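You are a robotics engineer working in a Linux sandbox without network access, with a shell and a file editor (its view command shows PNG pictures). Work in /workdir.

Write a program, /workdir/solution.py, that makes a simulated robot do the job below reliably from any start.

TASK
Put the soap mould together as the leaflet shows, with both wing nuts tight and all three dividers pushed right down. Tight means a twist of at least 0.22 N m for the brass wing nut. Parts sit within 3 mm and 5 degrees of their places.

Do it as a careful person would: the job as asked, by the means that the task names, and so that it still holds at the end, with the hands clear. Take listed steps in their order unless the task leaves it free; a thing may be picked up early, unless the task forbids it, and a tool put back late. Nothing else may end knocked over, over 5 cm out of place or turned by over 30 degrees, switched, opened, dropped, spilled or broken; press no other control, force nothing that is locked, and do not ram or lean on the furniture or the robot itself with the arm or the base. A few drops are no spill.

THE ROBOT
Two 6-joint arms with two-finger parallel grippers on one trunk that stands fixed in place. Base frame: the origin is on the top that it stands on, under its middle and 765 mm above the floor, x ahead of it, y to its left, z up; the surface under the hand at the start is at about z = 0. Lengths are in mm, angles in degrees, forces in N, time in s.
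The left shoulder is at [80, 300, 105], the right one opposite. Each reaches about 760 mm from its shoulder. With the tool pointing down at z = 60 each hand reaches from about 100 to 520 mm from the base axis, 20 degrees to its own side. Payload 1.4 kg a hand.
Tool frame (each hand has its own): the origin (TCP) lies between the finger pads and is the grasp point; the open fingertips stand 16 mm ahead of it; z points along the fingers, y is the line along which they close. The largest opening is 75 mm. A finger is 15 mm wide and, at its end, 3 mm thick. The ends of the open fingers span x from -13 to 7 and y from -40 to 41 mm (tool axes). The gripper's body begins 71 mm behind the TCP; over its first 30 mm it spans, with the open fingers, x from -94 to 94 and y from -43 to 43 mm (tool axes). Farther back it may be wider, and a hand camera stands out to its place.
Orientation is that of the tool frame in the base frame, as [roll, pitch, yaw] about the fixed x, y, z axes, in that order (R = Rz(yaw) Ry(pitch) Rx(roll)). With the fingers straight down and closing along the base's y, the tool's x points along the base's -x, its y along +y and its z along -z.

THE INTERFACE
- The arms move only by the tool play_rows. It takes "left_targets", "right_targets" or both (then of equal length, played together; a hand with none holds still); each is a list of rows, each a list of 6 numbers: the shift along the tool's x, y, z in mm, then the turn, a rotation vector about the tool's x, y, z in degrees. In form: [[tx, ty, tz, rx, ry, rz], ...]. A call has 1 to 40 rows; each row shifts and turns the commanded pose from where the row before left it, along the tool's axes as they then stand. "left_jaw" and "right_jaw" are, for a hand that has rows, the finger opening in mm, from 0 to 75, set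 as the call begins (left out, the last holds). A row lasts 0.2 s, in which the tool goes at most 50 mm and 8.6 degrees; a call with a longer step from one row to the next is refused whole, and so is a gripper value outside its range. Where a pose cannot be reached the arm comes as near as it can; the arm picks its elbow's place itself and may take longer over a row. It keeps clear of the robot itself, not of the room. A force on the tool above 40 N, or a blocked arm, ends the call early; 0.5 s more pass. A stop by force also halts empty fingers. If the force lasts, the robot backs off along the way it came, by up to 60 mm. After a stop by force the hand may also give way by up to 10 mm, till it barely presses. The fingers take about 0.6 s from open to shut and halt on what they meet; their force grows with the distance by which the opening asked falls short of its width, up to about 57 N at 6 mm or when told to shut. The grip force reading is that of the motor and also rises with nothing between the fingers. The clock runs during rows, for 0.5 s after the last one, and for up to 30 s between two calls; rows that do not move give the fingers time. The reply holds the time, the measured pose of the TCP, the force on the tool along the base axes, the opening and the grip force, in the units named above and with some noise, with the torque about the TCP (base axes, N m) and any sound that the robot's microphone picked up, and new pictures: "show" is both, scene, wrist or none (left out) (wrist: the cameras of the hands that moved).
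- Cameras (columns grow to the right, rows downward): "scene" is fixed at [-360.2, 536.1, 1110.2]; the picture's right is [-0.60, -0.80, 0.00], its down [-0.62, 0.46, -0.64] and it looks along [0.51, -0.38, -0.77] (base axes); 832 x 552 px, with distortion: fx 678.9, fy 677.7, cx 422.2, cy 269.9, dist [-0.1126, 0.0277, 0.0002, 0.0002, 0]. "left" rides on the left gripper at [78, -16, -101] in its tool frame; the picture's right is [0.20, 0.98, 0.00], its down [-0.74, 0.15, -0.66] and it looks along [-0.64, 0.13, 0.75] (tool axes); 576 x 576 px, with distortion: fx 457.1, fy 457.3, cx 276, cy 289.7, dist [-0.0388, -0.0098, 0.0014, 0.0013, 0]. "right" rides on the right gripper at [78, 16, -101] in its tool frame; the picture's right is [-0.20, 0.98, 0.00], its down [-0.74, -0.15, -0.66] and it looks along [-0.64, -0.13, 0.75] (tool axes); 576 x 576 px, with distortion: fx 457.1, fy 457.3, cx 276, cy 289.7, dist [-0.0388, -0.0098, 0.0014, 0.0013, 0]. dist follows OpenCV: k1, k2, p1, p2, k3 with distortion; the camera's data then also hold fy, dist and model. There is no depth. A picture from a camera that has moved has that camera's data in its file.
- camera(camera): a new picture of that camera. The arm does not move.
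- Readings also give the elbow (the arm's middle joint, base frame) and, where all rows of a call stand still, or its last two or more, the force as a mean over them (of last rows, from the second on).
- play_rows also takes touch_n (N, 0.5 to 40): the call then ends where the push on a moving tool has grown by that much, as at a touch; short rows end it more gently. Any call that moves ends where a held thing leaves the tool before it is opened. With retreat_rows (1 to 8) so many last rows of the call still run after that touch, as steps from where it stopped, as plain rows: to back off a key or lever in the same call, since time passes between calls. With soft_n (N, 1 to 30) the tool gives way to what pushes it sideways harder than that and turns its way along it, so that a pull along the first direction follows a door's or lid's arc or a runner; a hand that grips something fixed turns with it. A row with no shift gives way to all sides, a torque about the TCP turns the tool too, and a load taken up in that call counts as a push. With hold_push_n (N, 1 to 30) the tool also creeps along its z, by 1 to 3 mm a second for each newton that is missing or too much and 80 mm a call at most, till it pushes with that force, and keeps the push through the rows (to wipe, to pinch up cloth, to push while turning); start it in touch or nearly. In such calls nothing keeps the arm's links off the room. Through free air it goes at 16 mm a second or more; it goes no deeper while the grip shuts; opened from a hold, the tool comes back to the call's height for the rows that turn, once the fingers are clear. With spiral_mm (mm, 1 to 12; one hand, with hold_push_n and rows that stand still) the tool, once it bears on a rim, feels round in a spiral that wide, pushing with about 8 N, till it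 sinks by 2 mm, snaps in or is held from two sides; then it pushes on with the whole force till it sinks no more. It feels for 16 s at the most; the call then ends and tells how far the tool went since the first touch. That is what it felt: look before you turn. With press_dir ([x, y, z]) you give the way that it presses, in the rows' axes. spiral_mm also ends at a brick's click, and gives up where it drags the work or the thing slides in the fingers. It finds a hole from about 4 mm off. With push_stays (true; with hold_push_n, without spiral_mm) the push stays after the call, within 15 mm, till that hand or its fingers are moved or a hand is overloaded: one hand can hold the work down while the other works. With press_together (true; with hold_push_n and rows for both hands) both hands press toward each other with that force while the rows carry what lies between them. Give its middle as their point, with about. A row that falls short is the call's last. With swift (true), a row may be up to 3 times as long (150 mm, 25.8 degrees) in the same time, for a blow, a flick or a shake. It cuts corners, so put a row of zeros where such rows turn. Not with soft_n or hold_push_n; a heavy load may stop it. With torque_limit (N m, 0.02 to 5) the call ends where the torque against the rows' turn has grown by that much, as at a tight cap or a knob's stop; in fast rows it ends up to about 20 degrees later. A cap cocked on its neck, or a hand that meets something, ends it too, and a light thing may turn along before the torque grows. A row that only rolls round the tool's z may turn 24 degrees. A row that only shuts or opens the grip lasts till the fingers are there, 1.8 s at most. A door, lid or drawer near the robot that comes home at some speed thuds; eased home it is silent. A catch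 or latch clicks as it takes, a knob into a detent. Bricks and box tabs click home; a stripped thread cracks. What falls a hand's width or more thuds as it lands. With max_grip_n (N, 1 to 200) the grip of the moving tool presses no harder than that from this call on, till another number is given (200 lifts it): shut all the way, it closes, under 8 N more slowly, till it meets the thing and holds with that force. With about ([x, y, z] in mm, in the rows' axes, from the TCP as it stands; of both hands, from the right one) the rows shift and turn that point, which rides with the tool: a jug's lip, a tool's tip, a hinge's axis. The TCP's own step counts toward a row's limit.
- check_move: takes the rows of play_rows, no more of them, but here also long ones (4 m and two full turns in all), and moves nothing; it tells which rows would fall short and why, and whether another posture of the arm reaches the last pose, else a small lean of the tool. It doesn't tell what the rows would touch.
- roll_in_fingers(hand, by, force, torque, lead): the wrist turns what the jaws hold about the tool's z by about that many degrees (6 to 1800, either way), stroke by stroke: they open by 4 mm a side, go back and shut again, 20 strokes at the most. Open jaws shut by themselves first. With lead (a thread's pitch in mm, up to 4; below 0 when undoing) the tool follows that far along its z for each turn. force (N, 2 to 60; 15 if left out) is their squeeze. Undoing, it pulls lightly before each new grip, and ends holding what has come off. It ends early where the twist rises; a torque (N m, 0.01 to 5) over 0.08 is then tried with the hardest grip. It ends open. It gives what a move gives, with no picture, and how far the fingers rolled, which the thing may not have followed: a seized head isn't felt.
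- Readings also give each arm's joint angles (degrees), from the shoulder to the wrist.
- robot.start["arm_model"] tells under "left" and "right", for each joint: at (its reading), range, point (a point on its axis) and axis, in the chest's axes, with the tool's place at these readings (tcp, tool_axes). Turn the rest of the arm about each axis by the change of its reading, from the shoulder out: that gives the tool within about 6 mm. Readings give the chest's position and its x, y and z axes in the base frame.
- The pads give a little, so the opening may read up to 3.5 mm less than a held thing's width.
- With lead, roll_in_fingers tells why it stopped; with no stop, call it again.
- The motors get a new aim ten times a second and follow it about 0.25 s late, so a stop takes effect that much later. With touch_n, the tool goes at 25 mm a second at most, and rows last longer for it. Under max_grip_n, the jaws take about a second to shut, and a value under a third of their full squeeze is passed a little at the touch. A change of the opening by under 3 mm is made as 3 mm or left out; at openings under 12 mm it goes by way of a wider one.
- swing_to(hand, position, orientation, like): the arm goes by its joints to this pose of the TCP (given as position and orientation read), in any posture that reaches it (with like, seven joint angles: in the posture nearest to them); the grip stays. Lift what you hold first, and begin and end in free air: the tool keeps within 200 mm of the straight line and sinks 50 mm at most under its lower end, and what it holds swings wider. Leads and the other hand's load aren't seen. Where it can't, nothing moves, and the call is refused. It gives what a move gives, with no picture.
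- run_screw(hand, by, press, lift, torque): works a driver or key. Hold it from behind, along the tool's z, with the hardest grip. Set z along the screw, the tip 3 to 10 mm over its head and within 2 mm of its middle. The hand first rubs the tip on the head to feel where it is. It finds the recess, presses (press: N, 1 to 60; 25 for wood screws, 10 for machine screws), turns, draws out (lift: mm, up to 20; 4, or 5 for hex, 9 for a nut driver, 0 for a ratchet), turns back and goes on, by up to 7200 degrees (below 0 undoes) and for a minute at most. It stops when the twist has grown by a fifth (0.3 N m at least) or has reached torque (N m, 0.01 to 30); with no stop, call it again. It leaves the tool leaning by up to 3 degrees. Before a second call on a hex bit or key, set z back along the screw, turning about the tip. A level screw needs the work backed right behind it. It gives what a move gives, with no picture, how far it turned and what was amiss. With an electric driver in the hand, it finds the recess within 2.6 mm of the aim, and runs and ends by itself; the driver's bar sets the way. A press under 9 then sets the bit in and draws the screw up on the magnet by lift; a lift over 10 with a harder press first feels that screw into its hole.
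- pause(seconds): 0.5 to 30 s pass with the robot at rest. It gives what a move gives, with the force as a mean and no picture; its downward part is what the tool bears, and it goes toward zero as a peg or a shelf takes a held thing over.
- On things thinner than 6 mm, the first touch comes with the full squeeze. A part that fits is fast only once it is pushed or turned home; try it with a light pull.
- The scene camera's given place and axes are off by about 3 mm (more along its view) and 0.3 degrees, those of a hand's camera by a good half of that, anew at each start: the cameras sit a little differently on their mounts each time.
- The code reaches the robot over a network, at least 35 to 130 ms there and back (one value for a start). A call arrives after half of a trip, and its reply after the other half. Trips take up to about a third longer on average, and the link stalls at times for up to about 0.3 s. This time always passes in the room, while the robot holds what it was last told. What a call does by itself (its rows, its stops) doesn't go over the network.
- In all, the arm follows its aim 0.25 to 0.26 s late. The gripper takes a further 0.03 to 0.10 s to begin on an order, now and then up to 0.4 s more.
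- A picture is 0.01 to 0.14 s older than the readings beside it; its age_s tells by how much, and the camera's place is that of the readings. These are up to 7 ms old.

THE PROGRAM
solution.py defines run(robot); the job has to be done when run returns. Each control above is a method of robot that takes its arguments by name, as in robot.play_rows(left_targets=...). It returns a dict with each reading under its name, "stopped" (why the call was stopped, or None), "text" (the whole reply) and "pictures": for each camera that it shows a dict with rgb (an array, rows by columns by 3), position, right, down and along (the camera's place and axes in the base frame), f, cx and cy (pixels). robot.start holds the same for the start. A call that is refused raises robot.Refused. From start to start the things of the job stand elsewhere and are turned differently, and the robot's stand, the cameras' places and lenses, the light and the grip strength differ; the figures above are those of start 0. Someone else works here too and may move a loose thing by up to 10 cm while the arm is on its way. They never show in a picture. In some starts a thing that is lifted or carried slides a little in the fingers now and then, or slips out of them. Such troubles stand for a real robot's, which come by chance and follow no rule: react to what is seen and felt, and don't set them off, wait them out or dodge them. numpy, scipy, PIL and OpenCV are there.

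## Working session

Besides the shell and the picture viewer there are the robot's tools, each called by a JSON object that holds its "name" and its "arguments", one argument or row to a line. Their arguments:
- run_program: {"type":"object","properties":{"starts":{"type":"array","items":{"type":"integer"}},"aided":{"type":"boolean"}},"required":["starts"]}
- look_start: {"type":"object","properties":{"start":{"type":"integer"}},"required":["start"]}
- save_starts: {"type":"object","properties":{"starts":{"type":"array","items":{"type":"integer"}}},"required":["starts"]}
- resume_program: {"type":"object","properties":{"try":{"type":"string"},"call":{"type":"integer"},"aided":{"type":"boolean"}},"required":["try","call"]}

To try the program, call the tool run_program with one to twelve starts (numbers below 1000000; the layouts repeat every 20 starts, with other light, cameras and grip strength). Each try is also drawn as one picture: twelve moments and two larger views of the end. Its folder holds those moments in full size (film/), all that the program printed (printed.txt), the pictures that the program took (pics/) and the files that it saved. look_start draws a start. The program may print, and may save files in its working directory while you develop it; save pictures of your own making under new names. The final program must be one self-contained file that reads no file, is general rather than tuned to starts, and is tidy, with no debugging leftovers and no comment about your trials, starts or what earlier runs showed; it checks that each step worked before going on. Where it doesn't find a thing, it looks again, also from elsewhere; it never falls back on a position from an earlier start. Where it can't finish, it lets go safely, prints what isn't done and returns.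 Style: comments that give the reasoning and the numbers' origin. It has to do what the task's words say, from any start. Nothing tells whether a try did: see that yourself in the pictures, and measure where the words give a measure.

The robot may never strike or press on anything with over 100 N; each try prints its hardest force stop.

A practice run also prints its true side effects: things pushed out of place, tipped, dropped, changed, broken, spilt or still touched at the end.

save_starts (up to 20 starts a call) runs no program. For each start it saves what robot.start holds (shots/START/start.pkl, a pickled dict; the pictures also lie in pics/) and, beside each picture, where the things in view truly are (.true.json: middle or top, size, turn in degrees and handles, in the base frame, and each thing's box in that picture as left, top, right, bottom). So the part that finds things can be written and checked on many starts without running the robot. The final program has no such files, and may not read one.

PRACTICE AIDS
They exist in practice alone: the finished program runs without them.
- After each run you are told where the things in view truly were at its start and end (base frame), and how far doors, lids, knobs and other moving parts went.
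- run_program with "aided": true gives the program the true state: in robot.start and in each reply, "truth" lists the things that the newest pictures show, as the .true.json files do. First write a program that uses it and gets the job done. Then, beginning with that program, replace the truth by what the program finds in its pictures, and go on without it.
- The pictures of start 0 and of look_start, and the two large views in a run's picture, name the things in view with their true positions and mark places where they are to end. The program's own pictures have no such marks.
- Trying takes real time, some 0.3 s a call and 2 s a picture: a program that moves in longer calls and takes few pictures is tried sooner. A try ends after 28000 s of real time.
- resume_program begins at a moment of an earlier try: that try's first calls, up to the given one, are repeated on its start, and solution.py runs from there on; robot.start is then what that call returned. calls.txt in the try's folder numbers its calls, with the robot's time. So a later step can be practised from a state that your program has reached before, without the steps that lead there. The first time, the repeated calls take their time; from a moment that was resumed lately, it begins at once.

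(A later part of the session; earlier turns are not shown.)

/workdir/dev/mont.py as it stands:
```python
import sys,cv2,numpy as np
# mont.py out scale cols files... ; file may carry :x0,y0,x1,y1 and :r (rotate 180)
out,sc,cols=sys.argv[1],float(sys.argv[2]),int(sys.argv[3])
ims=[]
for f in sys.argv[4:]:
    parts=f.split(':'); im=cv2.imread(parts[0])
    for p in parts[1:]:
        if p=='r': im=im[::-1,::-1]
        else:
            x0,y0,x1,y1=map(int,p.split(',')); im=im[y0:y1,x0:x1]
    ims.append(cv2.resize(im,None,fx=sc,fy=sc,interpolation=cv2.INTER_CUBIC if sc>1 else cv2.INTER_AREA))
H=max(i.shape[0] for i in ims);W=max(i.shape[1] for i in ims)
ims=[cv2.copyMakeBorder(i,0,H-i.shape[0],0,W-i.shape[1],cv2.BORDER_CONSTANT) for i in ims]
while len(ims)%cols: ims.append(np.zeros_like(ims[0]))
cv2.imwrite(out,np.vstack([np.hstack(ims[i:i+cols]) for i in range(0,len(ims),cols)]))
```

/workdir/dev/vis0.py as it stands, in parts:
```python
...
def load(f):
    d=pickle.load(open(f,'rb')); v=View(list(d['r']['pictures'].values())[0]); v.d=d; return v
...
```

```bash
cd /workdir; cat src/50_world.py; sed -n 108,122p src/70_grasps.py; sed -n 398,420p src/70_grasps.py
```

```text
class Limb:
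    """Where an arm and its camera truly are, as far as the estimate knows."""

    def __init__(self, estimate, name, start):
        self.estimate, self.name, self.side = estimate, name, 1 if name == "left" else -1
        self.joints = Joints(estimate, self.side)
        self.hand = Frame(estimate, self.joints, sigma=sigmas(0.7, 0.7, 1.0, 1.0))
        self.tool = Frame(estimate, self.hand, sigma=self.UNEXPLAINED)
        self.note(start)
        picture = start["pictures"][name]
        self.lens = Lens(picture)
        self.camera = Frame(estimate, self.tool, inverse(self.read) @ camera_pose(picture), sigmas(1.7, 1.7, 0.25, 0.25))
        self.q_seen = self.joints.q

    # What the joints' terms leave unexplained; it changes smoothly with the posture.
    UNEXPLAINED = sigmas(0.8, 0.8, 0.25, 0.25)

    def note(self, reply):
        """Takes in the readings of a reply."""
        self.read = shift(*reply[self.name + "_position"])
        self.read[:3, :3] = Rotation.from_euler("xyz", reply[self.name + "_orientation"], degrees=True).as_matrix()
        q = solve_joints(self.side, self.read)
        self.joints.q = q if np.isfinite(q).all() else np.delete(reply[self.name + "_joint angles"], 2)
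        self.opening = reply[self.name + "_opening"]
        self.force = np.array(reply.get(self.name + "_mean force", reply[self.name + "_force"]))
        self.torque = np.array(reply[self.name + "_wrist_torque"])

    def age(self):
        """Lets go of the unexplained part, the more the farther the joints went since the last picture."""
        keep = 0.98 * np.exp(-0.5 * (norm(self.joints.q - self.q_seen) / 40) ** 2)
        self.estimate.forget(self.tool.slots, keep)
        self.tool.loosen(self.UNEXPLAINED * np.sqrt(1 - keep ** 2))
        self.q_seen = self.joints.q

    def frames(self, q):
        """The true frames of the links, and last the tool's, at these readings."""
        stand = self.joints.parent.pose()
        frames = [stand @ F for F in chain(self.side, self.joints.true(np.asarray(q)))]
        return frames[:-1] + [frames[-1] @ self.hand.relative() @ self.tool.relative()]

    def solve(self, T):
        """The joint readings at which the tool truly is at T."""
        wanted = inverse(self.joints.parent.pose()) @ T @ inverse(self.hand.relative() @ self.tool.relative())
        q = true = solve_joints(self.side, wanted)
        for _ in range(3):
            q = true - (self.joints.true(q) - q)
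        return q


def robot_outline(limb, other, camera, tool=None, opening=None):
    """The pieces and balls of both arms, in the axes of a camera (limb's own, or the scene's)."""
    back = inverse(camera)
    pieces, balls = [apply(back, p) for p in MAST], []
    for arm in (limb, other):
        mine = arm is limb and tool is not None
        T = back @ (tool if mine else arm.tool.pose())
        pieces += [apply(T, p) for p in hand_pieces(opening if mine else arm.opening)]
        if not mine:
            pieces += [apply(T, p) for p in camera_pieces(arm.side)]
            centres, radii = arm_balls(arm.frames(arm.joints.q))
            balls += zip(apply(back, centres), radii)
    return pieces, balls


class World:
    """The robot and the things of the job, kept up to date from pictures."""

    ENOUGH = 8.0        # weight of edges in view, about three long ones, below which a body isn't judged
    FITS = 0.38         # share of matching edges: between a right fit's and a wrong one's

    def __init__(self, start):
        self.estimate = e = Estimate()
        self.limbs = {name: Limb(e, name, start) for name in ("left", "right")}
        # The brief's 3 mm and 0.3 degrees.
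        self.overview = Frame(e, None, camera_pose(start["pictures"]["scene"]), sigmas(3, 4, 0.3, 0.3))
        self.bodies = [Body(e, kind) for kind in ("base", "left board", "right board", "leaflet", "side", "side",
                                                  "end", "end", "long", "short", "short", "nut", "nut")]
        self.base, self.left_board, self.right_board, self.leaflet = self.bodies[:4]
        for board, racks in ((self.left_board, LEFT_RACKS), (self.right_board, RIGHT_RACKS)):
            for kind, places in racks.items():
                for part, (x, y) in zip(self.of(kind), places):
                    part.place(board, shift(x, y, BOARD_TOP), (3, 0.3, 0.1, 0.7, 0.1, 0.3))
        self.find_mounts(start)

    def find_mounts(self, start):
        """The hand cameras sit a little differently each time; the fingers' outlines tell how."""
        fingers = Body(self.estimate, "nut")
        for name, limb in self.limbs.items():
            fingers.shape = Shape(hand_pieces(limb.opening)[:10], step=1.5)
            fingers.place(limb.tool, shift(), sigmas(0.2, 0.2, 0.05, 0.05))
            view = View(start["pictures"][name], limb.camera)
            view.block([])
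            fit = Fit(self.estimate, view, [fingers], [fingers])
            fit.search([fingers])
            fit.polish()
            fit.commit()

    def of(self, kind):
        return [b for b in self.bodies if b.kind == kind]

    def known(self):
        return [b for b in self.bodies if b.known]

    def view(self, name, picture, scale=1.0):
        limb = self.limbs.get(name)
        view = View(picture, limb.camera if limb else self.overview, scale)
        if limb:
            other = self.limbs["right" if name == "left" else "left"]
            view.block(*robot_outline(limb, other, view.camera.pose(), limb.tool.pose(), limb.opening))
        else:
            view.block(*robot_outline(*self.limbs.values(), view.camera.pose()))
        return view

    def see(self, view, watch=()):
        """Corrects the estimate by a picture, and returns the verdict on each body.

        The watched bodies are searched for one by one. A body that doesn't fit has no say.
        """
        for limb in self.limbs.values():
            limb.age()
        for body in self.known():
            body.loosen(sigmas(0.1, 0.05, 0.015, 0.03))     # so that no fit is ever final
        bodies = [b for b in self.known() if b is not self.leaflet or view.camera is self.overview]
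        for healing in (False, True):
            fit = Fit(self.estimate, view, bodies, self.known())
            fit.search(bodies)
            fit.search(bodies, 600)
            for body in watch:
                fit.search([b for b in bodies if b.rides_on(body)], 1200)
            fit.polish()
            verdict = fit.verdict()
            # What stands free and fits badly in plain view may have been nudged: doubt it, and fit again.
            # Not so a nut, which may have rolled or dropped a step as well.
            nudged = [b for b, (shown, share) in verdict.items()
                      if b.parent is None and b.kind != "nut" and shown > 4 * self.ENOUGH and share < self.FITS + 0.1]
            if healing or not nudged or view.camera is self.overview:
                break
            fit.undo()
            for body in nudged:
                body.loosen(sigmas(4, 0.3, 0.1, 1.5))
            watch = list(watch) + nudged
        for body, (shown, share) in verdict.items():
            if shown > self.ENOUGH * (1 if body in watch else 3):
                # What stands on a body bears witness for it.
                weights, shares = np.transpose([v for b, v in verdict.items() if b.rides_on(body)])
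                body.suspect = max(share, np.average(shares, weights=weights) - 0.1) < self.FITS - 0.05
        # A glimpse of a vaguely known body matches too easily to be believed.
        fit.bodies = [b for b, (shown, share) in verdict.items()
                      if share >= self.FITS and shown > (3 if b.doubt() < 2 or b in watch else 4 * self.ENOUGH)]
        if sum(verdict[b][0] for b in fit.bodies) < self.ENOUGH:
            fit.undo()
            return {b: (shown, min(share, CHANCE)) for b, (shown, share) in verdict.items()}
        fit.move(0)
        fit.polish((SHARP,) * 3)
        fit.commit()
        return verdict

    def sinking(self, body):
        """How deep a body reaches into the table or a known thing; negative if it floats."""
        points = apply(body.pose(), np.vstack([body.shape.points, body.shape.skin]))
        return max([-points[:, 2].min()] + [b.shape.depth(apply(inverse(b.pose()), points)).max()
                                            for b in self.known() if not b.rides_on(body)])


class Still:
    """A camera as it stood when it took a picture."""

    def __init__(self, camera):
        self.stood = camera.pose()

    def pose(self):
        return self.stood

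    def motion(self):
        return np.zeros((6, Estimate.SIZE))


class Hunt:
    """Finds a body, with what rides on it, whose pose isn't known.

    In one picture, wood grain and parallel edges can pass for a part; in two from different sides they don't.
    """

    def __init__(self, world, body):
        self.world, self.body = world, body
        self.group = [b for b in world.bodies if b.rides_on(body)]
        self.others = [b for b in world.known() if b not in self.group]
        self.views, self.poses = [], []

    def guess(self, view, turns, places, spacing, count):
        """The most promising distinct poses among all turns (poses) shifted to all places (n x 3).

        For speed, the outline and the colours of each turn are moved about as they are.
        """
        camera, middle, scores = view.camera.pose(), places.mean(0), []
        moves = ((places - middle) @ camera[:3, :3]).astype(np.float32)[:, None]
        for T in turns:
            self.body.place(None, shift(*middle) @ T, np.zeros(6))
            c = Contour(view, camera, self.group, self.group, anywhere=True)
            i = np.arange(len(c.points))[::len(c.points) // 110 + 1]
            points = c.points[i].astype(np.float32) + moves
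            pixels = view.project(points)
            found = view.shows(pixels, points[..., 2]) * (agreement(*view.match(pixels, c.bins[i]), 2.0) - CHANCE)
            skin, colours = (a[::len(a) // 110 + 1] for a in skin_in_sight(camera, self.group, self.group))
            scores.append(found @ c.weights[i] / max(c.weights[i].sum(), 1e-9)
                          + 0.7 * view.colour_match(skin.astype(np.float32) + moves, colours).mean(1))
        order = np.argsort(-np.ravel(scores))[:3000]
        poses, chosen = shift(*places[order % len(places)].T) @ turns[order // len(places)], []
        corners = self.body.shape.corners[::5]
        while len(poses) and len(chosen) < count:
            chosen.append(poses[0])
            poses = poses[norm(apply(poses, corners) - apply(poses[0], corners), axis=-1).max(1) > spacing]
        return chosen

    def fit(self, view):
        """Fits the body alone to a picture. Returns a score, the weight of edges in view, and whether it fits."""
        estimate, body, screens = self.world.estimate, self.body, self.group + self.others
        own = np.zeros_like(estimate.spread)
        own[body.slots, body.slots] = estimate.spread[body.slots, body.slots]
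        fit = Fit(estimate, view, self.group, screens, own)
        fit.search(self.group, 300)
        fit.polish()
        estimate.spread[body.slots, body.slots] = fit.spread()[body.slots, body.slots]
        body.loosen(sigmas(1.2, 1.2, 0.5, 0.5))     # by that much the cameras of two pictures may disagree
        shown, share = np.transpose(list(fit.verdict().values()))
        shown, share = shown.sum(), shown @ share / max(shown.sum(), 1e-9)
        match = view.colour_match(*skin_in_sight(view.camera.pose(), self.group, screens))
        colour = match.sum() / max(np.count_nonzero(match), 1)
        return (shown * (share - World.FITS + 0.7 * colour) - 0.25 * fit.z @ fit.z, shown,
                share > World.FITS + 0.05 and colour > -0.2)

    def choose(self, view, poses, sigma, pivot=None):
        """Leaves the body at that pose which, fitted to one picture, does best. Returns whether it fits."""
        results = []
        for T in poses:
            self.body.place(None, T, sigma, pivot)
            results.append((*self.fit(view), self.body.pose()))
        _, shown, fits, T = max(results, key=lambda result: result[0])
        self.body.place(None, T, sigma, pivot)
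        return fits and shown > World.ENOUGH

    def brass_spots(self, view):
        """Middles of the brass patches that no known nut explains, taken to lie 15 mm up."""
        camera, height = view.camera.pose(), 15.0
        mask = ((view.classes()[COLOURS.index("brass")] > 0) & np.isinf(view.blocked)).astype(np.uint8)
        for body in self.others:
            points = apply(inverse(camera) @ body.pose(), body.shape.corners)
            if body.kind == "nut" and points[:, 2].min() > 20:
                outline = cv2.convexHull(view.project(points).astype(np.int32))
                cv2.fillConvexPoly(mask, outline, 0)
                cv2.polylines(mask, [outline], True, 0, 7)
        # Glints split a patch, so pieces within about 10 mm are joined.
        pixel = (camera[2, 3] - height) / view.focal[0] * 1.2
        size = int(10 / pixel) | 1
        count, labels = cv2.connectedComponents(cv2.dilate(mask, np.ones((size, size), np.uint8)))
        found = []
        for k in range(1, count):
            v, u = np.nonzero(mask * (labels == k))
            ray = camera[:3, :3] @ np.r_[((u.mean(), v.mean()) - view.centre) / view.focal, 1]
            depth = (height - camera[2, 3]) / min(ray[2], -1e-3)
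            found.append((len(u) * (depth / view.focal[0]) ** 2, camera[:3, 3] + depth * ray))
        # A nut shows 200 to 700 mm^2, of which glints and shade may take most.
        return [place for area, place in found if 40 < area < 1600 and -50 < place[0] < 560 and abs(place[1]) < 620]

    def resting_guesses(self, view, near):
        """Poses in which the body may rest: a nut at the brass patches, all else as far off as it can have got."""
        shape, nut = self.body.shape, self.body.kind == "nut"
        centres, offsets = [near], np.arange(-120, 121, 6.0)
        if nut:
            spots = sorted(self.brass_spots(view), key=lambda spot: norm(spot - near))
            centres, offsets = spots[:1] + centres * bool(not spots or norm(spots[0] - near) > 12), offsets[14:27] / 2.4
        ground = Terrain(self.others)
        ground.widened[0] = cv2.medianBlur(ground.heights.clip(0, 255).astype(np.uint8), 31)
        x, y = grid(offsets, offsets)
        poses = []
        for centre, tilts in itertools.product(centres, RESTS.get(self.body.kind, [[0]])):
            yaw, tilt = grid(np.arange(0, 360, min(8 / shape.radius / RAD, 15)), tilts)
            turns = turn(Z, yaw) @ turn(X, tilt) @ shift(*-shape.middle)
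            turns = shift(z=-apply(turns, shape.corners)[..., 2].min(1)) @ turns
            places = np.c_[centre[0] + x, centre[1] + y, 0 * x][np.hypot(x, y) < 1.1 * offsets[-1]]
            places[:, 2] = ground.under(places)
            poses += self.guess(view, turns, places, 6 if nut else 12, 6)
        return poses

    def frozen(self, name, picture, scale):
        """A view in which the edges of known things don't count, with those edges and how well each shows."""
        view = self.world.view(name, picture, scale)
        view.camera = Still(view.camera)
        c = Contour(view, view.camera.pose(), self.others, self.others)
        if self.body.kind != "nut":
            for pixel in c.pixels:
                cv2.circle(view.blocked, tuple(map(int, pixel + 0.5)), 2, 0.0, -1)
        return view, c.points, c.weights * (agreement(*view.match(c.pixels, c.bins), 1.5) - World.FITS)

    def add(self, name, picture, near):
        """Takes in one more picture and leaves the body at the likeliest pose.

        Returns how many more pictures bear that pose out than speak against it.
        """
        body, results = self.body, []
        # The guesses lie some 3 pixels apart in the coarse picture.
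        coarse = self.frozen(name, picture, 1.0 if name == "scene" else 0.6 if body.kind == "nut" else 0.36)[0]
        self.views.insert(0, self.frozen(name, picture, 1.0 if name == "scene" else 0.75))
        angle = min(4 / body.shape.radius / RAD, 9)
        for T in self.poses + self.resting_guesses(coarse, near):
            body.place(None, T, sigmas(3, 4, 1.5 * angle, angle) if body.kind in RESTS else sigmas(6, 0.3, 0.05, 2.5))
            if body.kind in RESTS:
                body.loosen((0, 0, 0, 9, 0, 0), T @ shift(*body.shape.middle))
            self.fit(coarse)
            total, votes = 0.0, 0
            for view, edges, showing in self.views:
                score, shown, fits = self.fit(view)
                # Known edges that it would hide must not show.
                total += score - showing.sum() + showing[Screen(view.camera.pose(), self.group).visible(edges)].sum()
                votes += (shown > World.ENOUGH) * (1 if fits else -1)
            amiss = max(abs(self.world.sinking(body)) - 4, 0)
            results.append((total - amiss, votes * (amiss < 4), body.pose()))
        results.sort(key=lambda result: -result[0])
        # Turned over, a part differs only by its notches, which the next picture may show better.
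        self.poses = [T for _, _, T in results[:5]]
        self.poses += [self.poses[0] @ body.shape.turned_over(axis) for axis in (X, Y) if body.kind in RESTS]
        body.place(None, self.poses[0], sigmas(2, 1.5, angle / 2, angle / 2) if body.kind in RESTS else sigmas(3, 0.3, 0.05, 1))
        dev("  find?", body.kind, near, body.middle(), tilt_of(body.pose()), results[0][1], np.array([r[0] for r in results[:5]]))  # dev
        return int(results[0][1])
    "long": [face_grasps("long", 4, 68, (0, -12, 12), [12]), spare_grasps("long", 4, 68, (0, -40, 40)),
             edge_grasps("long", 4, 68, (0, -16, 16, -48, 48), [3.2])],
    "short": [face_grasps("short", 4, 68, (-17, 17, -23, 23), (2, 6, 10)), spare_grasps("short", 4, 68, (-20, 20)),
              edge_grasps("short", 4, 68, (0, -14, 14, -26, 26), [3.2])],
    "nut": [wing_grasps(), boss_grasps(False), boss_grasps(True), bore_grasps()],
}
LIFT = 40.0                             # the open fingers then clear the part's top by 15 mm
# How high above its seat a part can first meet something, and how much higher it is brought in.
ENTRY = {"side": 4.0, "end": 56.0, "long": 56.0, "short": 68.0, "nut": STUD_TOP - WALL_TOP - NUT_BITES}
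HOVER = 12.0
# The heights at which it has to find a way in: groove, half-lap and stud, ribs, between the sides, half-lap.
GATES = {"side": [4.0], "end": [28.0], "long": [55.0], "short": [56.0, 34.0], "nut": [ENTRY["nut"]]}
DIVIDERS = ("long", "short")
SNUG = 13.0                             # they are a push fit, which begins to hold at about 9 mm
TAKE_GAP, LEAVE_GAP = 18.0, 9.0         # by how much the fingers are wider than the part
        return best[1:]


def lift_of(world, part):
    """How far a part has to rise to be free: out of the mould, or out of a rack (15 mm high)."""
    return ENTRY[part.kind] + HOVER if part.parent is world.base and part.kind != "side" else LIFT


def seats_of(kind):
    """For each place of that kind of part, the poses on the base in which it sits right."""
    half = turn(Z, np.array([0.0, 180.0]))
    return {"side": [shift(0, s * GROOVE_Y, GROOVE_FLOOR) @ half for s in (-1, 1)],
            "end": [shift(s * NOTCH_X, 0, BASE_TOP) @ turn(Z, np.array([90.0 * s])) for s in (-1, 1)],
            "nut": [shift(s * STUD_X, 0, WALL_TOP + NUT_BITES) @ turn(Z, np.arange(0, 360, 20.0)) for s in (-1, 1)],
            "long": [shift(0, 0, BASE_TOP) @ half],
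            "short": [shift(s * SLOT_X, 0, BASE_TOP) @ turn(Z, 90) @ half for s in (-1, 1)]}[kind]


def proud(part, error):
    """How far the higher end of a part stands above its seat, given its pose's error as a shift and a turn."""
    return error[2] + abs(error[4]) * RAD * part.shape.corners[:, 0].max()
```

```bash
cd /workdir; grep -n "short" runs/029_start19/log.txt | cut -c1-200 | head -40; cat dev/sm.sh; ls runs/029_start19/*.pkl | tail -22 | xargs -n1 basename | tr '\n' ' '
```

```text
398:739 1126s carry short right 15.01 True [15.7 0.0 63.6 0.0 140.0 0.0] [291.4 112.2 20.2 0.2 0.1 -6.7]
410:773 1167s CHECKPOINT short real 2653s
418:794 1195s CHECKPOINT short real 2733s
436:818 1221s seated short [2.6 0.8 0.8 0.0 -2.3 -0.1] 0
437:818 1221s CHECKPOINT short real 2826s
438:818 1221s press short left 0.74 [31.5 -2.6 20.8 -1.8 -1.8 -90.0]
448:845 1254s measured short 1 False [31.4 -2.1 20.9 -1.2 -1.2 -90.0]
449:845 1254s CHECKPOINT short real 2896s
450:845 1254s press short left 0.75 [31.4 -2.1 20.9 -1.2 -1.2 -90.0]
452:849 1256s TROUBLE the short isn't where it was
453:849 1256s CHECKPOINT short_stuck real 2900s
457:862 1267s   find? short [292.7 112.3 20.0] [294.6 125.3 52.6] 158.64 1 [19.6 16.9 13.7 12.7 12.7]
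459:868 1280s   find? short [294.6 125.3 52.6] [293.8 123.0 53.1] 155.45 2 [16.1 14.1 13.4 11.6 9.6]
461:868 1280s found short [292.9 124.1 54.6] 153.25
462:868 1280s carry short right 23.71 False [27.3 0.0 8.4 0.0 -40.0 0.0] [301.1 -32.1 240.0 19.6 -117.0 -117.0]
464:876 1298s TROUBLE the short isn't where it was
465:876 1298s CHECKPOINT short_stuck real 2981s
467:885 1308s carry short right 22.37 False [18.0 -0.0 5.0 -0.0 -0.0 -180.0] [208.9 -34.0 240.4 -22.6 -117.5 -116.8]
469:893 1321s TROUBLE the short isn't where it was
470:893 1321s CHECKPOINT short_stuck real 3017s
472:902 1332s carry short right 22.37 False [18.0 -0.0 5.0 -0.0 -0.0 -180.0] [208.9 -34.0 240.4 -22.6 -117.5 -116.8]
474:910 1345s TROUBLE the short isn't where it was
475:910 1345s CHECKPOINT short_stuck real 3059s
477:919 1356s carry short right 22.38 False [18.0 -0.0 5.0 -0.0 -0.0 -180.0] [208.9 -34.0 240.4 -22.6 -117.5 -116.8]
479:927 1369s TROUBLE the short isn't where it was
480:927 1369s CHECKPOINT short_stuck real 3099s
484:946 1388s   find? short [293.7 122.8 20.0] [288.7 100.6 53.2] 18.42 1 [11.6 10.6 10.4 8.7 7.8]
486:950 1398s   find? short [288.7 100.6 53.2] [290.1 103.2 54.0] 165.88 2 [29.6 29.5 25.8 24.7 23.0]
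488:950 1398s found short [290.1 102.9 54.5] 166.28
489:950 1398s carry short left 26.35 False [18.0 -0.0 5.0 -0.0 -0.0 -180.0] [206.1 33.1 176.7 64.7 -99.6 87.2]
502:981 1439s CHECKPOINT short real 3271s
576:1047 1512s TROUBLE the short doesn't go in
577:1047 1512s CHECKPOINT short_stuck real 3565s
650:1112 1579s TROUBLE the short doesn't go in
651:1112 1579s CHECKPOINT short_stuck real 3796s
656:1131 1606s   find? short [292.7 -370.4 20.0] [291.5 -371.8 34.5] 0.30 -1 [8.1 5.0 4.8 2.7 1.7]
658:1135 1616s   find? short [292.7 -370.4 20.0] [291.2 -371.9 33.6] 179.52 0 [39.3 37.3 31.2 31.1 30.3]
659:1139 1626s   find? short [292.7 -370.4 20.0] [226.3 -261.4 40.6] 157.93 0 [0.6 0.5 0.2 0.0 0.0]
661:1143 1633s   find? short [226.3 -261.4 40.6] [238.3 -264.8 40.5] 8.73 0 [-1.5 -2.2 -3.9 -5.4 -6.5]
663:1147 1644s   find? short [226.3 -261.4 40.6] [291.2 -371.6 33.5] 0.06 2 [37.2 36.7 36.6 36.0 34.9]
# sm.sh RUNPREFIX: one line of events per try
for d in $(ls -d /workdir/runs/$1_start* | sort -t_ -k2.6 -n); do echo -n "${d##*_start}: "; python3 - $d <<'PY'
import sys,re
o=[]
for l in open(sys.argv[1]+'/log.txt'):
    w=l.split()
    if len(w)<3: continue
    if w[2]=='carry': o.append(' '+w[4][0].upper()+w[3][:2]+str(round(float(w[5]))))
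    elif w[2]=='gripped' and o[-1:] and 'nu' in ''.join(o[-3:]): o.append('w%.0f/%.0f'%(float(w[9]),float(w[11])))
    elif w[2]=='held': o.append('' if w[4]=='True' else '>' if w[5]=='True' else '_')
    elif w[2]=='seated': o.append('.'+(w[-1] if w[-1]!='0' else ''))
    elif w[2]=='tight': o.append('T'+w[3][2:])
    elif w[2]=='measured': o.append('P' if w[5]=='True' else 'p')
    elif w[2]=='push': o.append(' PUSH@'+w[0])
    elif w[2]=='TROUBLE': o.append(' [%s %s]'%(w[0],' '.join(w[4:10])))
    elif w[2]=='KEY' and 'leant' in l or w[2]=='STOPPED' and 'torque' not in l: o.append(' {%s %s}'%(w[0],l[l.find(':')+1:].strip()[:50]))
    elif w[2]=='MOVED': o.append(' (%s moved %s)'%(w[0],l.split('[')[0].split()[-1]))
    elif 'Traceback' in l: o.append(' CRASH')
    elif w[2]=='END': o.append(' %s %s'%(w[1],w[4]))
print(''.join(o)[:900])
PY
done
state_553_nut_stuck.pkl state_603_nut.pkl state_615_hover.pkl state_623_nut.pkl state_686_nut.pkl state_708_hover.pkl state_70_hover.pkl state_721_long.pkl state_739_long.pkl state_773_short.pkl state_794_short.pkl state_805_hover.pkl state_80_side.pkl state_818_short.pkl state_845_short.pkl state_849_short_stuck.pkl state_876_short_stuck.pkl state_893_short_stuck.pkl state_910_short_stuck.pkl state_927_short_stuck.pkl state_981_short.pkl state_991_hover.pkl 
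```

```bash
cd /workdir; sed -n 425,462p runs/029_start19/log.txt | cut -c1-260; ls runs/029_start19/o08[1-6]*; python3 dev/mont.py v/a.png 0.8 3 $(ls runs/029_start19/o08[1-6]*| tail -9); cat dev/hooks.py
```

```text
808 1211s    move 48.00 [1.0 -1.3 45.6 -0.1 -0.1 0.0] [1.2 9.4 1.6] [0.0 0.6 0.0 0.3 -0.2 0.0]
809 1211s     see right 0.4/0.09 ba:44/0.74 le:38/0.74 si:24/0.78 si:35/0.82 en:25/0.60 en:55/0.73 lo:46/0.77 *sh:21/0.83 nu:56/0.63
809 1211s   down? [0.2 -1.3 45.6 -0.1 0.1 0.2] 45.71 0.25
810 1212s    move 41.00 [-0.2 -0.8 39.4 -0.2 0.0 0.2] [0.6 5.0 1.8] [0.0 0.6 0.0 0.3 -0.2 0.0]
811 1214s    move 34.50 [0.7 -0.1 33.4 -0.0 -0.0 0.2] [0.1 3.3 1.7] [0.1 1.2 0.0 0.5 -0.2 -0.2]
812 1215s    move 26.00 [0.1 -0.2 24.4 -0.1 0.0 0.2] [0.5 2.8 1.2] [-0.2 1.3 0.0 0.5 -0.2 -0.3]
813 1215s     see right 0.3/0.06 ba:39/0.67 le:26/0.72 si:23/0.71 si:32/0.82 en:11/0.56 en:57/0.65 lo:43/0.61 *sh:17/0.87 nu:40/0.62
813 1215s   down? [2.3 -0.1 24.4 0.0 -1.7 0.2] 25.73 -1.68
814 1217s    move 10.44 [3.2 0.7 11.3 0.5 -1.0 -0.2] [-0.6 0.5 1.0] [-0.2 1.3 0.0 0.5 -0.2 -0.3]
814 1217s   down? [3.2 0.7 11.3 0.5 -1.0 -0.2] 12.11 0.00
818 1221s     see right 0.4/0.04 ba:45/0.77 le:42/0.73 si:22/0.81 si:35/0.85 en:25/0.67 en:56/0.74 lo:30/0.86 *sh:18/0.83 nu:57/0.63
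818 1221s seated short [2.6 0.8 0.8 0.0 -2.3 -0.1] 0
818 1221s CHECKPOINT short real 2826s
818 1221s press short left 0.74 [31.5 -2.6 20.8 -1.8 -1.8 -90.0]
825 1231s     see left 1.0/0.10 ba:18/0.64 le:120/0.77 si:12/0.90 si:29/0.78 en:51/0.66 lo:33/0.80 *sh:27/0.61 nu:41/0.51
828 1235s    press [314.2 111.7 110.2] [-3.0 1.2 -1.5] 7.00
829 1236s    press [314.6 110.7 105.1] [2.5 -0.5 3.3] 7.00
830 1238s    press [314.6 109.8 103.5] [0.8 3.6 16.7] 6.43
831 1239s    press [314.1 109.8 99.6] [0.3 5.2 23.4] 4.20
832 1240s    press [312.8 110.3 97.9] [0.5 7.1 28.7] 2.43
833 1241s    pressed [312.8 110.2 97.4] [0.2 8.5 33.5]
839 1246s     see left 0.4/0.16 ba:24/0.69 le:117/0.81 si:19/0.77 si:28/0.81 en:49/0.62 lo:41/0.77 *sh:28/0.33 nu:42/0.56
845 1254s     see left 0.9/0.34 ba:25/0.68 ri:54/0.60 si:42/0.75 si:17/0.80 en:34/0.70 en:23/0.68 lo:47/0.74 *sh:33/0.49 nu:12/0.60
845 1254s measured short 1 False [31.4 -2.1 20.9 -1.2 -1.2 -90.0]
845 1254s CHECKPOINT short real 2896s
845 1254s press short left 0.75 [31.4 -2.1 20.9 -1.2 -1.2 -90.0]
849 1256s     see left 0.5/0.17 ba:23/0.73 ri:88/0.63 si:27/0.72 si:24/0.81 en:49/0.65 en:18/0.48 lo:55/0.74 *sh:28/0.35 nu:10/0.62
849 1256s TROUBLE the short isn't where it was
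849 1256s CHECKPOINT short_stuck real 2900s
853 1258s     see left 0.4/0.09 ba:25/0.68 ri:49/0.61 si:42/0.77 si:19/0.86 en:31/0.77 en:22/0.68 lo:50/0.73 *sh:34/0.43
858 1265s     see left 0.5/0.28 ba:20/0.63 le:108/0.76 si:27/0.77 si:24/0.82 en:52/0.64 lo:48/0.64 *sh:27/0.24 nu:27/0.56
862 1267s     see left 0.3/0.06 ba:30/0.65 le:52/0.76 si:11/0.91 si:32/0.73 en:66/0.68 lo:29/0.73 nu:47/0.54
862 1267s   find? short [292.7 112.3 20.0] [294.6 125.3 52.6] 158.64 1 [19.6 16.9 13.7 12.7 12.7]
868 1280s     see left 0.5/0.32 ba:44/0.53 ri:91/0.64 si:41/0.73 si:48/0.69 en:47/0.66 en:49/0.65 lo:58/0.55 sh:17/0.84 nu:57/0.58 nu:30/0.46
868 1280s   find? short [294.6 125.3 52.6] [293.8 123.0 53.1] 155.45 2 [16.1 14.1 13.4 11.6 9.6]
868 1280s     see left 0.1/0.01 ba:41/0.56 ri:91/0.64 si:41/0.73 si:48/0.70 en:47/0.67 en:49/0.65 lo:51/0.58 sh:17/0.84 *sh:42/0.57 nu:57/0.58 nu:30/0.47
868 1280s found short [292.9 124.1 54.6] 153.25
868 1280s carry short right 23.71 False [27.3 0.0 8.4 0.0 -40.0 0.0] [301.1 -32.1 240.0 19.6 -117.0 -117.0]
runs/029_start19/o0813_right.jpg
runs/029_start19/o0818_right.jpg
runs/029_start19/o0825_left.jpg
runs/029_start19/o0839_left.jpg
runs/029_start19/o0845_left.jpg
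runs/029_start19/o0849_left.jpg
runs/029_start19/o0853_left.jpg
runs/029_start19/o0858_left.jpg
runs/029_start19/o0862_left.jpg
runs/029_start19/o0868_left.jpg

# ---- development hooks (not part of the final program) ----
import pickle, io, base64, zlib, time, traceback, os
np.set_printoptions(precision=2, suppress=True, linewidth=200)
COUNT_CHECKS = True
_D = dict(calls=0, t=0.0, log=[], replies=[], n=0, truth=None, dir='.', t0=time.time())
def dev(*a):
    def f(x):
        if isinstance(x, (float, np.floating)): return '%.2f' % x
        if isinstance(x, tuple): return '(' + ' '.join(map(f, x)) + ')'
        if isinstance(x, np.ndarray) and x.ndim == 1: return '[' + ' '.join('%.1f' % v for v in x) + ']'
        return str(x)
    with open(_D['dir'] + '/log.txt', 'a') as o: o.write('%d %.0fs ' % (_D['calls'], _D['t']) + ' '.join(map(f, a)) + '\n')
class _Spy:
    def __init__(self, robot): self.r = robot; self.start = robot.start; self.Refused = robot.Refused
    def __getattr__(self, name):
        def call(**kw):
            r = getattr(self.r, name)(**kw)
            if name == 'check_move' and not COUNT_CHECKS: return r
            _D['calls'] += 1; _D['t'] = r.get('time_s', _D['t'])
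            if r.get('truth'): _watch(r); _D['truth'] = r['truth']
            s = dict(r); s['pictures'] = {k: {a: b for a, b in p.items() if a != 'rgb'} for k, p in (r.get('pictures') or {}).items()}
            _D['replies'].append((_D['calls'], name, kw, s))
            if r.get('stopped'): dev('STOPPED', r['stopped'])
            if name == 'play_rows':
                for k in r:
                    if not k.startswith(('left', 'right', 'chest', 'stopped', 'text', 'time_s', 'truth', 'pictures', 'stops so')): dev('KEY', k, r[k])
            return r
        return call
class _P(pickle.Pickler):
    def persistent_id(self, o):
        if isinstance(o, _Spy): return ('robot',)
        if isinstance(o, type) and globals().get(o.__name__) is o and o is not Rotation: return ('class', o.__name__)
        if isinstance(o, Shape):
            for k, v in SHAPES.items():
                if v is o: return ('shape', k)
        if isinstance(o, np.ndarray) and o.size > 200000: return ('big', o.shape, str(o.dtype))
class _U(pickle.Unpickler):
    robot = None
    def persistent_load(self, p):
        if p[0] == 'robot': return self.robot
        if p[0] == 'class': return globals()[p[1]]
        if p[0] == 'shape': return SHAPES[p[1]]
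        return np.zeros(p[1], p[2])
def _load(data, robot):
    u = _U(io.BytesIO(zlib.decompress(data))); u.robot = robot; return u.load()
def checkpoint(job, label, **extra):
    b = io.BytesIO(); _P(b).dump((job, _D['calls'], extra))
    open(_D['dir'] + '/state_%d_%s.pkl' % (_D['calls'], label.replace(' ', '_')), 'wb').write(zlib.compress(b.getvalue()))
    dev('CHECKPOINT', label, 'real %.0fs' % (time.time() - _D['t0']))
def _overlay(w, view):
    im = view.rgb[..., ::-1].copy()
    c = Contour(view, view.camera.pose(), w.known(), w.known()); a = agreement(*view.match(c.pixels, c.bins), 1.5)
    for u, k in zip(c.pixels, a): cv2.circle(im, tuple(map(int, np.round(u * 16))), 11, (255, 0, 255) if k < .4 else (0, 255, 0), -1, cv2.LINE_AA, 4)
    return im
_see = World.see
def _see_logged(self, view, watch=(), **kw):
    name = [n for n, l in self.limbs.items() if l.camera is view.camera] or ['scene']
    T0 = view.camera.pose()
    v = _see(self, view, watch, **kw)
    dev('    see', name[0], '%.1f/%.2f' % apart(T0, view.camera.pose()), ' '.join('%s%s:%.0f/%.2f' % ('*' * (b in watch), b.kind[:2], *x) for b, x in v.items() if x[0] > 8 or b in watch))
    cv2.imwrite(_D['dir'] + '/o%04d_%s.jpg' % (_D['calls'], name[0]), _overlay(self, view), [1, 85])
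    return v
World.see = _see_logged
def run(robot):
    spy = _Spy(robot)
    try:
        if RESUME:
            job, _D['calls'], extra = _load(base64.b64decode(RESUME), spy)
            _D['first'] = _D['calls']
            for a in job.arms: a.__dict__.setdefault('barred', np.zeros((0, 6)))
            job.__dict__.setdefault('misses', collections.Counter()); job.__dict__.setdefault('jams', collections.Counter()); job.__dict__.setdefault('presses', collections.Counter())
            for b in job.world.bodies: b.__dict__.setdefault('home', b.seat is not None)
        else:
            s = dict(robot.start); pickle.dump(s, open(_D['dir'] + '/start.pkl', 'wb'))
            job, extra = Job(spy), {}
        if 'experiment' in globals(): experiment(job, **extra)
        else: job.run()
    except Exception:
        dev(traceback.format_exc()); print(traceback.format_exc()[-120:])
    finally:
        pickle.dump(_D['replies'], open(_D['dir'] + '/replies.pkl', 'wb'))
        dev('END real %.0fs' % (time.time() - _D['t0']))
def _true(name):
    return [x for x in _D['truth'] or [] if x['name'].endswith(name)]
def _watch(r):
    old = _D['truth'] or []
    for x in r['truth']:
        same = [o for o in old if o['name'] == x['name']]
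        if not same or len(same) < sum(o['name'] == x['name'] for o in r['truth']): continue
        o = min(same, key=lambda o: norm(np.subtract(o['centre'], x['centre'])))
        hand = min(norm(np.subtract(x['centre'], r.get(h + '_position', (0, 0, 999)))) for h in ('left', 'right'))
        if norm(np.subtract(o['centre'], x['centre'])) > 4 and hand > 65: dev('MOVED', x['name'], o['centre'], o['yaw'], '->', x['centre'], x['yaw'], x['tilt'])
```

View /workdir/v/a.png

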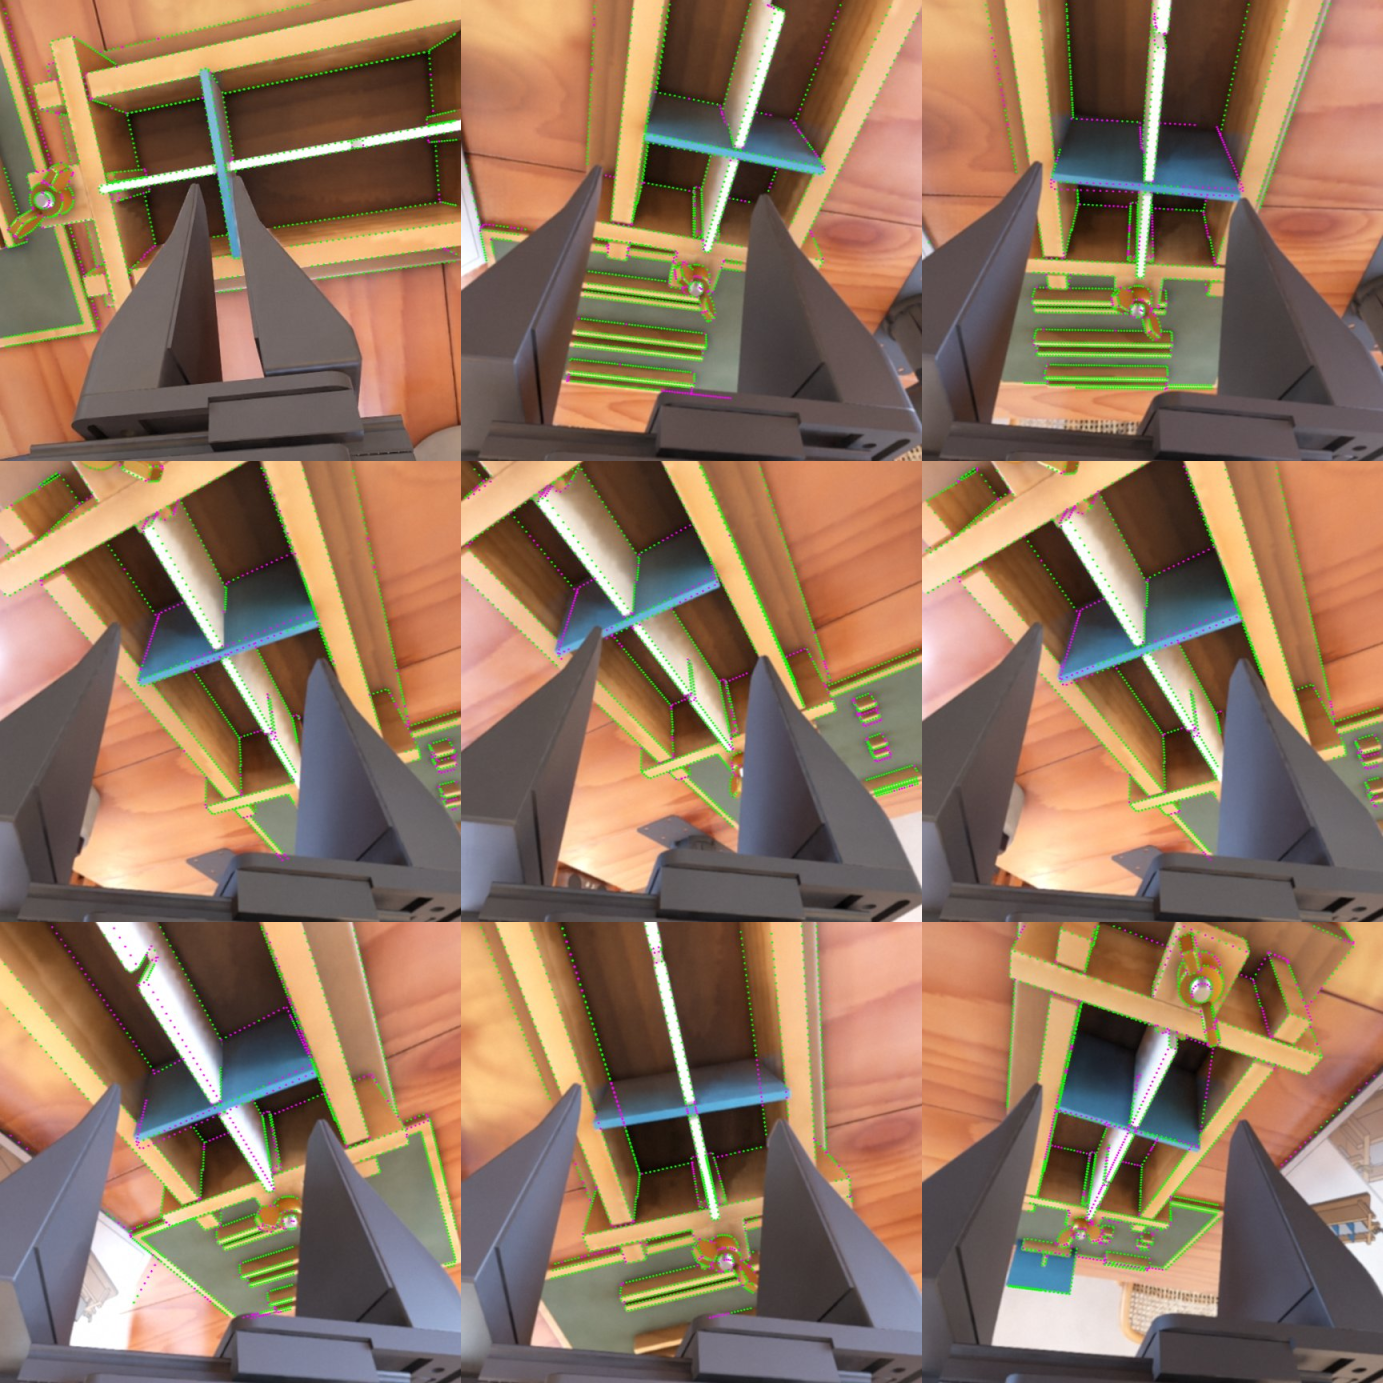

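```bash
cd /workdir; cat > dev/t40.py <<'E'
import pickle,glob,sys,re,numpy as np
for d in sorted(glob.glob('runs/%s_start*'%sys.argv[1])):
    R={c:s for c,n,k,s in pickle.load(open(d+'/replies.pkl','rb'))}
    for l in open(d+'/log.txt'):
        w=l.split()
        if len(w)>3 and w[2] in('seated','measured') and w[3]==sys.argv[2]:
            c=int(w[0])
            while not R[c].get('truth'): c-=1
            t=R[c]['truth']; b=[x for x in t if x['name'].endswith('base')][0]
            o=[]
            for x in t:
                if x['name'].startswith(sys.argv[2]) and np.hypot(*np.subtract(x['centre'],b['centre'])[:2])<45:
                    o.append('z%.0f yaw%+.0f tilt%.0f'%(x['centre'][2],(x['yaw']-b['yaw']+45)%90-45,x['tilt']))
            print(d[5:],' '.join(w[:1]+w[2:]),'|',o)
E
python3 dev/t40.py 029 short
```

```text
029_start10 632 seated short [0.4 0.5 0.5 0.0 -0.2 -0.0] 0 | ['z54 yaw+0 tilt0']
029_start10 653 measured short 1 True [31.3 -0.5 20.0 -0.0 -0.0 -90.0] | ['z54 yaw+0 tilt0']
029_start10 695 seated short [-0.3 -0.8 0.5 0.1 -0.2 0.3] 0 | ['z54 yaw+0 tilt0', 'z54 yaw+0 tilt0']
029_start10 716 measured short 0 True [-31.5 -0.2 20.0 -0.0 -0.0 -90.0] | ['z54 yaw+0 tilt0', 'z54 yaw+0 tilt0']
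029_start10 720 measured short 0 True [-31.5 -0.2 20.0 -0.0 -0.0 -90.0] | ['z54 yaw+0 tilt0', 'z54 yaw+0 tilt0']
029_start10 724 measured short 1 True [31.1 -0.3 20.0 -0.0 -0.0 -90.0] | ['z54 yaw+0 tilt0', 'z54 yaw+0 tilt0']
029_start11 532 seated short [0.4 -0.7 1.2 -0.3 -0.6 -0.2] 2 | ['z54 yaw+0 tilt0']
029_start11 571 seated short [-0.7 -0.1 0.5 0.0 -0.0 0.3] 0 | ['z54 yaw+1 tilt0']
029_start11 593 measured short 1 True [31.1 0.1 20.0 -0.0 -0.0 -90.0] | ['z54 yaw+1 tilt0']
029_start11 632 seated short [-0.5 -0.4 0.4 0.0 -0.1 0.0] 0 | ['z54 yaw+0 tilt0', 'z54 yaw+1 tilt0']
029_start11 654 measured short 0 True [-31.0 -0.9 20.0 0.0 0.0 90.0] | ['z54 yaw+0 tilt0', 'z54 yaw+1 tilt0']
029_start11 658 measured short 0 True [-31.0 -1.1 20.0 0.0 0.0 90.0] | ['z54 yaw+0 tilt0', 'z54 yaw+1 tilt0']
029_start11 662 measured short 1 True [30.9 -0.3 20.0 -0.0 -0.0 -90.0] | ['z54 yaw+0 tilt0', 'z54 yaw+1 tilt0']
029_start13 557 seated short [-1.4 0.3 1.3 -0.1 -0.1 -0.2] 1 | ['z54 yaw+0 tilt0']
029_start13 599 seated short [-0.1 0.1 0.4 -0.1 -0.0 0.0] 1 | ['z54 yaw+0 tilt0']
029_start13 615 measured short 1 True [31.2 0.1 20.0 -0.0 -0.0 -90.0] | ['z54 yaw+0 tilt0']
029_start13 651 seated short [1.4 -0.7 -0.5 -0.2 -0.5 -0.2] 1 | ['z54 yaw-1 tilt0', 'z54 yaw+0 tilt0']
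029_start13 673 measured short 0 True [-31.3 -1.0 20.0 -0.0 -0.0 -90.0] | ['z54 yaw-2 tilt0', 'z54 yaw+0 tilt0']
029_start13 677 measured short 0 True [-31.3 -0.8 20.0 -0.0 -0.0 -90.0] | ['z54 yaw-2 tilt0', 'z54 yaw+0 tilt0']
029_start13 681 measured short 1 True [31.3 0.1 20.0 -0.0 -0.0 -90.0] | ['z54 yaw-2 tilt0', 'z54 yaw+0 tilt0']
029_start14 598 seated short [0.1 1.2 0.9 -0.2 -0.2 0.1] 4 | ['z54 yaw+0 tilt0']
029_start14 636 seated short [-0.2 0.4 0.1 -0.2 -0.2 0.0] 0 | ['z54 yaw+0 tilt0']
029_start14 659 measured short 1 True [31.1 -0.4 20.0 -0.0 -0.0 -90.0] | ['z54 yaw+0 tilt0']
029_start14 737 seated short [-0.5 -0.5 2.1 -0.4 0.6 0.1] 0 | ['z54 yaw+0 tilt0', 'z54 yaw+0 tilt0']
029_start14 758 measured short 0 True [-30.9 -0.7 20.0 0.0 0.0 90.0] | ['z54 yaw+0 tilt0', 'z54 yaw+0 tilt0']
029_start14 762 measured short 0 True [-31.0 -0.7 20.0 0.0 0.0 90.0] | ['z54 yaw+0 tilt0', 'z54 yaw+0 tilt0']
029_start14 766 measured short 1 True [31.0 -0.4 20.0 -0.0 -0.0 -90.0] | ['z54 yaw+0 tilt0', 'z54 yaw+0 tilt0']
029_start15 569 seated short [0.0 -0.2 0.6 0.1 -0.4 0.2] 0 | ['z54 yaw+0 tilt0']
029_start15 615 seated short [-0.7 0.4 0.2 0.3 0.1 -0.1] 1 | ['z54 yaw+0 tilt0']
029_start15 632 measured short 1 True [31.0 -0.6 20.0 0.0 0.0 90.0] | ['z54 yaw+0 tilt0']
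029_start15 673 seated short [1.0 -0.3 0.8 -0.4 -0.4 0.0] 0 | ['z54 yaw+0 tilt0', 'z54 yaw+0 tilt0']
029_start15 695 measured short 0 True [-31.1 -0.6 20.0 -0.0 -0.0 -90.0] | ['z54 yaw+0 tilt0', 'z54 yaw-1 tilt1']
029_start15 699 measured short 1 False [30.8 0.4 21.5 -0.3 0.3 90.0] | ['z54 yaw+0 tilt0', 'z54 yaw-1 tilt1']
029_start15 705 measured short 0 True [-31.0 -0.6 20.0 -0.0 -0.0 -90.0] | ['z54 yaw+0 tilt0', 'z54 yaw-1 tilt1']
029_start15 722 measured short 1 True [30.8 -0.1 20.0 0.0 0.0 90.0] | ['z54 yaw-1 tilt0', 'z54 yaw-1 tilt0']
029_start15 726 measured short 1 True [30.9 -0.2 20.0 0.0 0.0 90.0] | ['z54 yaw-1 tilt0', 'z54 yaw-1 tilt0']
029_start15 730 measured short 0 True [-31.0 -1.1 20.0 -0.0 -0.0 -90.0] | ['z54 yaw-1 tilt0', 'z54 yaw-1 tilt0']
029_start16 555 seated short [0.7 -0.1 0.5 -0.3 0.1 0.2] 0 | ['z54 yaw+0 tilt0']
029_start16 574 measured short 1 True [31.0 -0.8 20.0 -0.0 -0.0 -90.0] | ['z54 yaw+0 tilt0']
029_start16 649 seated short [0.5 1.2 -0.3 0.3 -0.7 -0.1] 5 | ['z54 yaw+0 tilt0', 'z54 yaw+0 tilt0']
029_start16 674 measured short 0 True [-31.3 -0.4 20.0 0.0 0.0 90.0] | ['z54 yaw+3 tilt0', 'z54 yaw+1 tilt0']
029_start16 678 measured short 0 True [-31.3 0.1 20.0 0.0 0.0 90.0] | ['z54 yaw+3 tilt0', 'z54 yaw+1 tilt0']
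029_start16 682 measured short 1 True [30.8 -0.4 20.0 -0.0 -0.0 -90.0] | ['z54 yaw+3 tilt0', 'z54 yaw+1 tilt0']
029_start18 617 seated short [-0.1 0.1 0.5 -0.3 0.0 0.0] 3 | ['z54 yaw+0 tilt0']
029_start18 636 measured short 1 True [31.1 -0.0 20.0 -0.0 -0.0 -90.0] | ['z54 yaw+0 tilt0']
029_start18 678 seated short [-0.9 -0.3 0.6 0.0 0.5 -0.1] 0 | ['z54 yaw+0 tilt0', 'z54 yaw+0 tilt0']
029_start18 698 measured short 0 True [-30.9 -0.8 20.0 0.0 0.0 90.0] | ['z54 yaw+0 tilt1', 'z54 yaw+0 tilt0']
029_start18 702 measured short 0 True [-31.0 -0.7 20.0 0.0 0.0 90.0] | ['z54 yaw+0 tilt1', 'z54 yaw+0 tilt0']
029_start18 706 measured short 1 True [31.1 -0.5 20.0 -0.0 -0.0 -90.0] | ['z54 yaw+0 tilt1', 'z54 yaw+0 tilt0']
029_start19 818 seated short [2.6 0.8 0.8 0.0 -2.3 -0.1] 0 | ['z54 yaw+0 tilt0']
029_start19 845 measured short 1 False [31.4 -2.1 20.9 -1.2 -1.2 -90.0] | ['z54 yaw-3 tilt1']
029_start7 559 seated short [2.0 -0.8 0.3 -0.5 -0.5 0.3] 0 | ['z54 yaw+1 tilt0']
029_start7 580 measured short 1 True [31.0 -0.4 20.0 -0.0 -0.0 -90.0] | ['z54 yaw-1 tilt0']
029_start7 619 seated short [0.3 0.7 0.5 0.1 -0.7 0.1] 0 | ['z54 yaw+1 tilt0', 'z54 yaw-1 tilt0']
029_start7 639 measured short 0 False [-31.3 0.2 21.2 -0.8 0.8 90.0] | ['z54 yaw+3 tilt0', 'z54 yaw-1 tilt0']
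029_start7 818 measured short 0 True [-31.2 -1.0 20.0 0.0 0.0 90.0] | ['z54 yaw+2 tilt0', 'z54 yaw-1 tilt0']
029_start7 822 measured short 0 True [-31.3 -0.6 20.0 0.0 0.0 90.0] | ['z54 yaw+2 tilt0', 'z54 yaw-1 tilt0']
029_start7 826 measured short 1 False [31.1 -0.3 21.2 -0.7 -0.7 -90.0] | ['z54 yaw+2 tilt0', 'z54 yaw-1 tilt0']
029_start7 851 measured short 1 True [31.1 -0.5 20.0 -0.0 -0.0 -90.0] | ['z54 yaw+2 tilt0', 'z54 yaw-6 tilt0']
029_start7 855 measured short 0 True [-31.1 -0.3 20.0 0.0 0.0 90.0] | ['z54 yaw+2 tilt0', 'z54 yaw-6 tilt0']
029_start7 863 measured short 1 True [31.1 -0.7 20.0 -0.0 -0.0 -90.0] | ['z54 yaw+2 tilt0', 'z54 yaw-6 tilt0']
029_start9 554 seated short [5.9 -3.0 -0.1 -1.1 0.3 -0.6] 6 | ['z54 yaw-1 tilt1']
029_start9 605 seated short [0.5 0.9 2.2 0.1 -0.1 -0.4] 0 | ['z54 yaw-1 tilt0']
029_start9 622 measured short 1 True [30.7 -0.1 20.0 0.0 0.0 90.0] | ['z54 yaw-1 tilt0']
029_start9 675 seated short [-2.3 0.4 1.8 0.0 1.4 -0.7] 3 | ['z54 yaw-1 tilt0', 'z54 yaw-1 tilt0']
029_start9 695 measured short 0 False [-31.2 -2.0 21.4 -0.6 0.6 90.0] | ['z54 yaw-1 tilt0', 'z54 yaw-1 tilt0']
029_start9 714 measured short 0 True [-31.3 -1.8 20.0 0.0 0.0 90.0] | ['z54 yaw-1 tilt0', 'z54 yaw-1 tilt0']
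029_start9 718 measured short 0 True [-31.3 -1.5 20.0 0.0 0.0 90.0] | ['z54 yaw-1 tilt0', 'z54 yaw-1 tilt0']
029_start9 722 measured short 1 True [30.7 0.1 20.0 0.0 0.0 90.0] | ['z54 yaw-1 tilt0', 'z54 yaw-1 tilt0']
```

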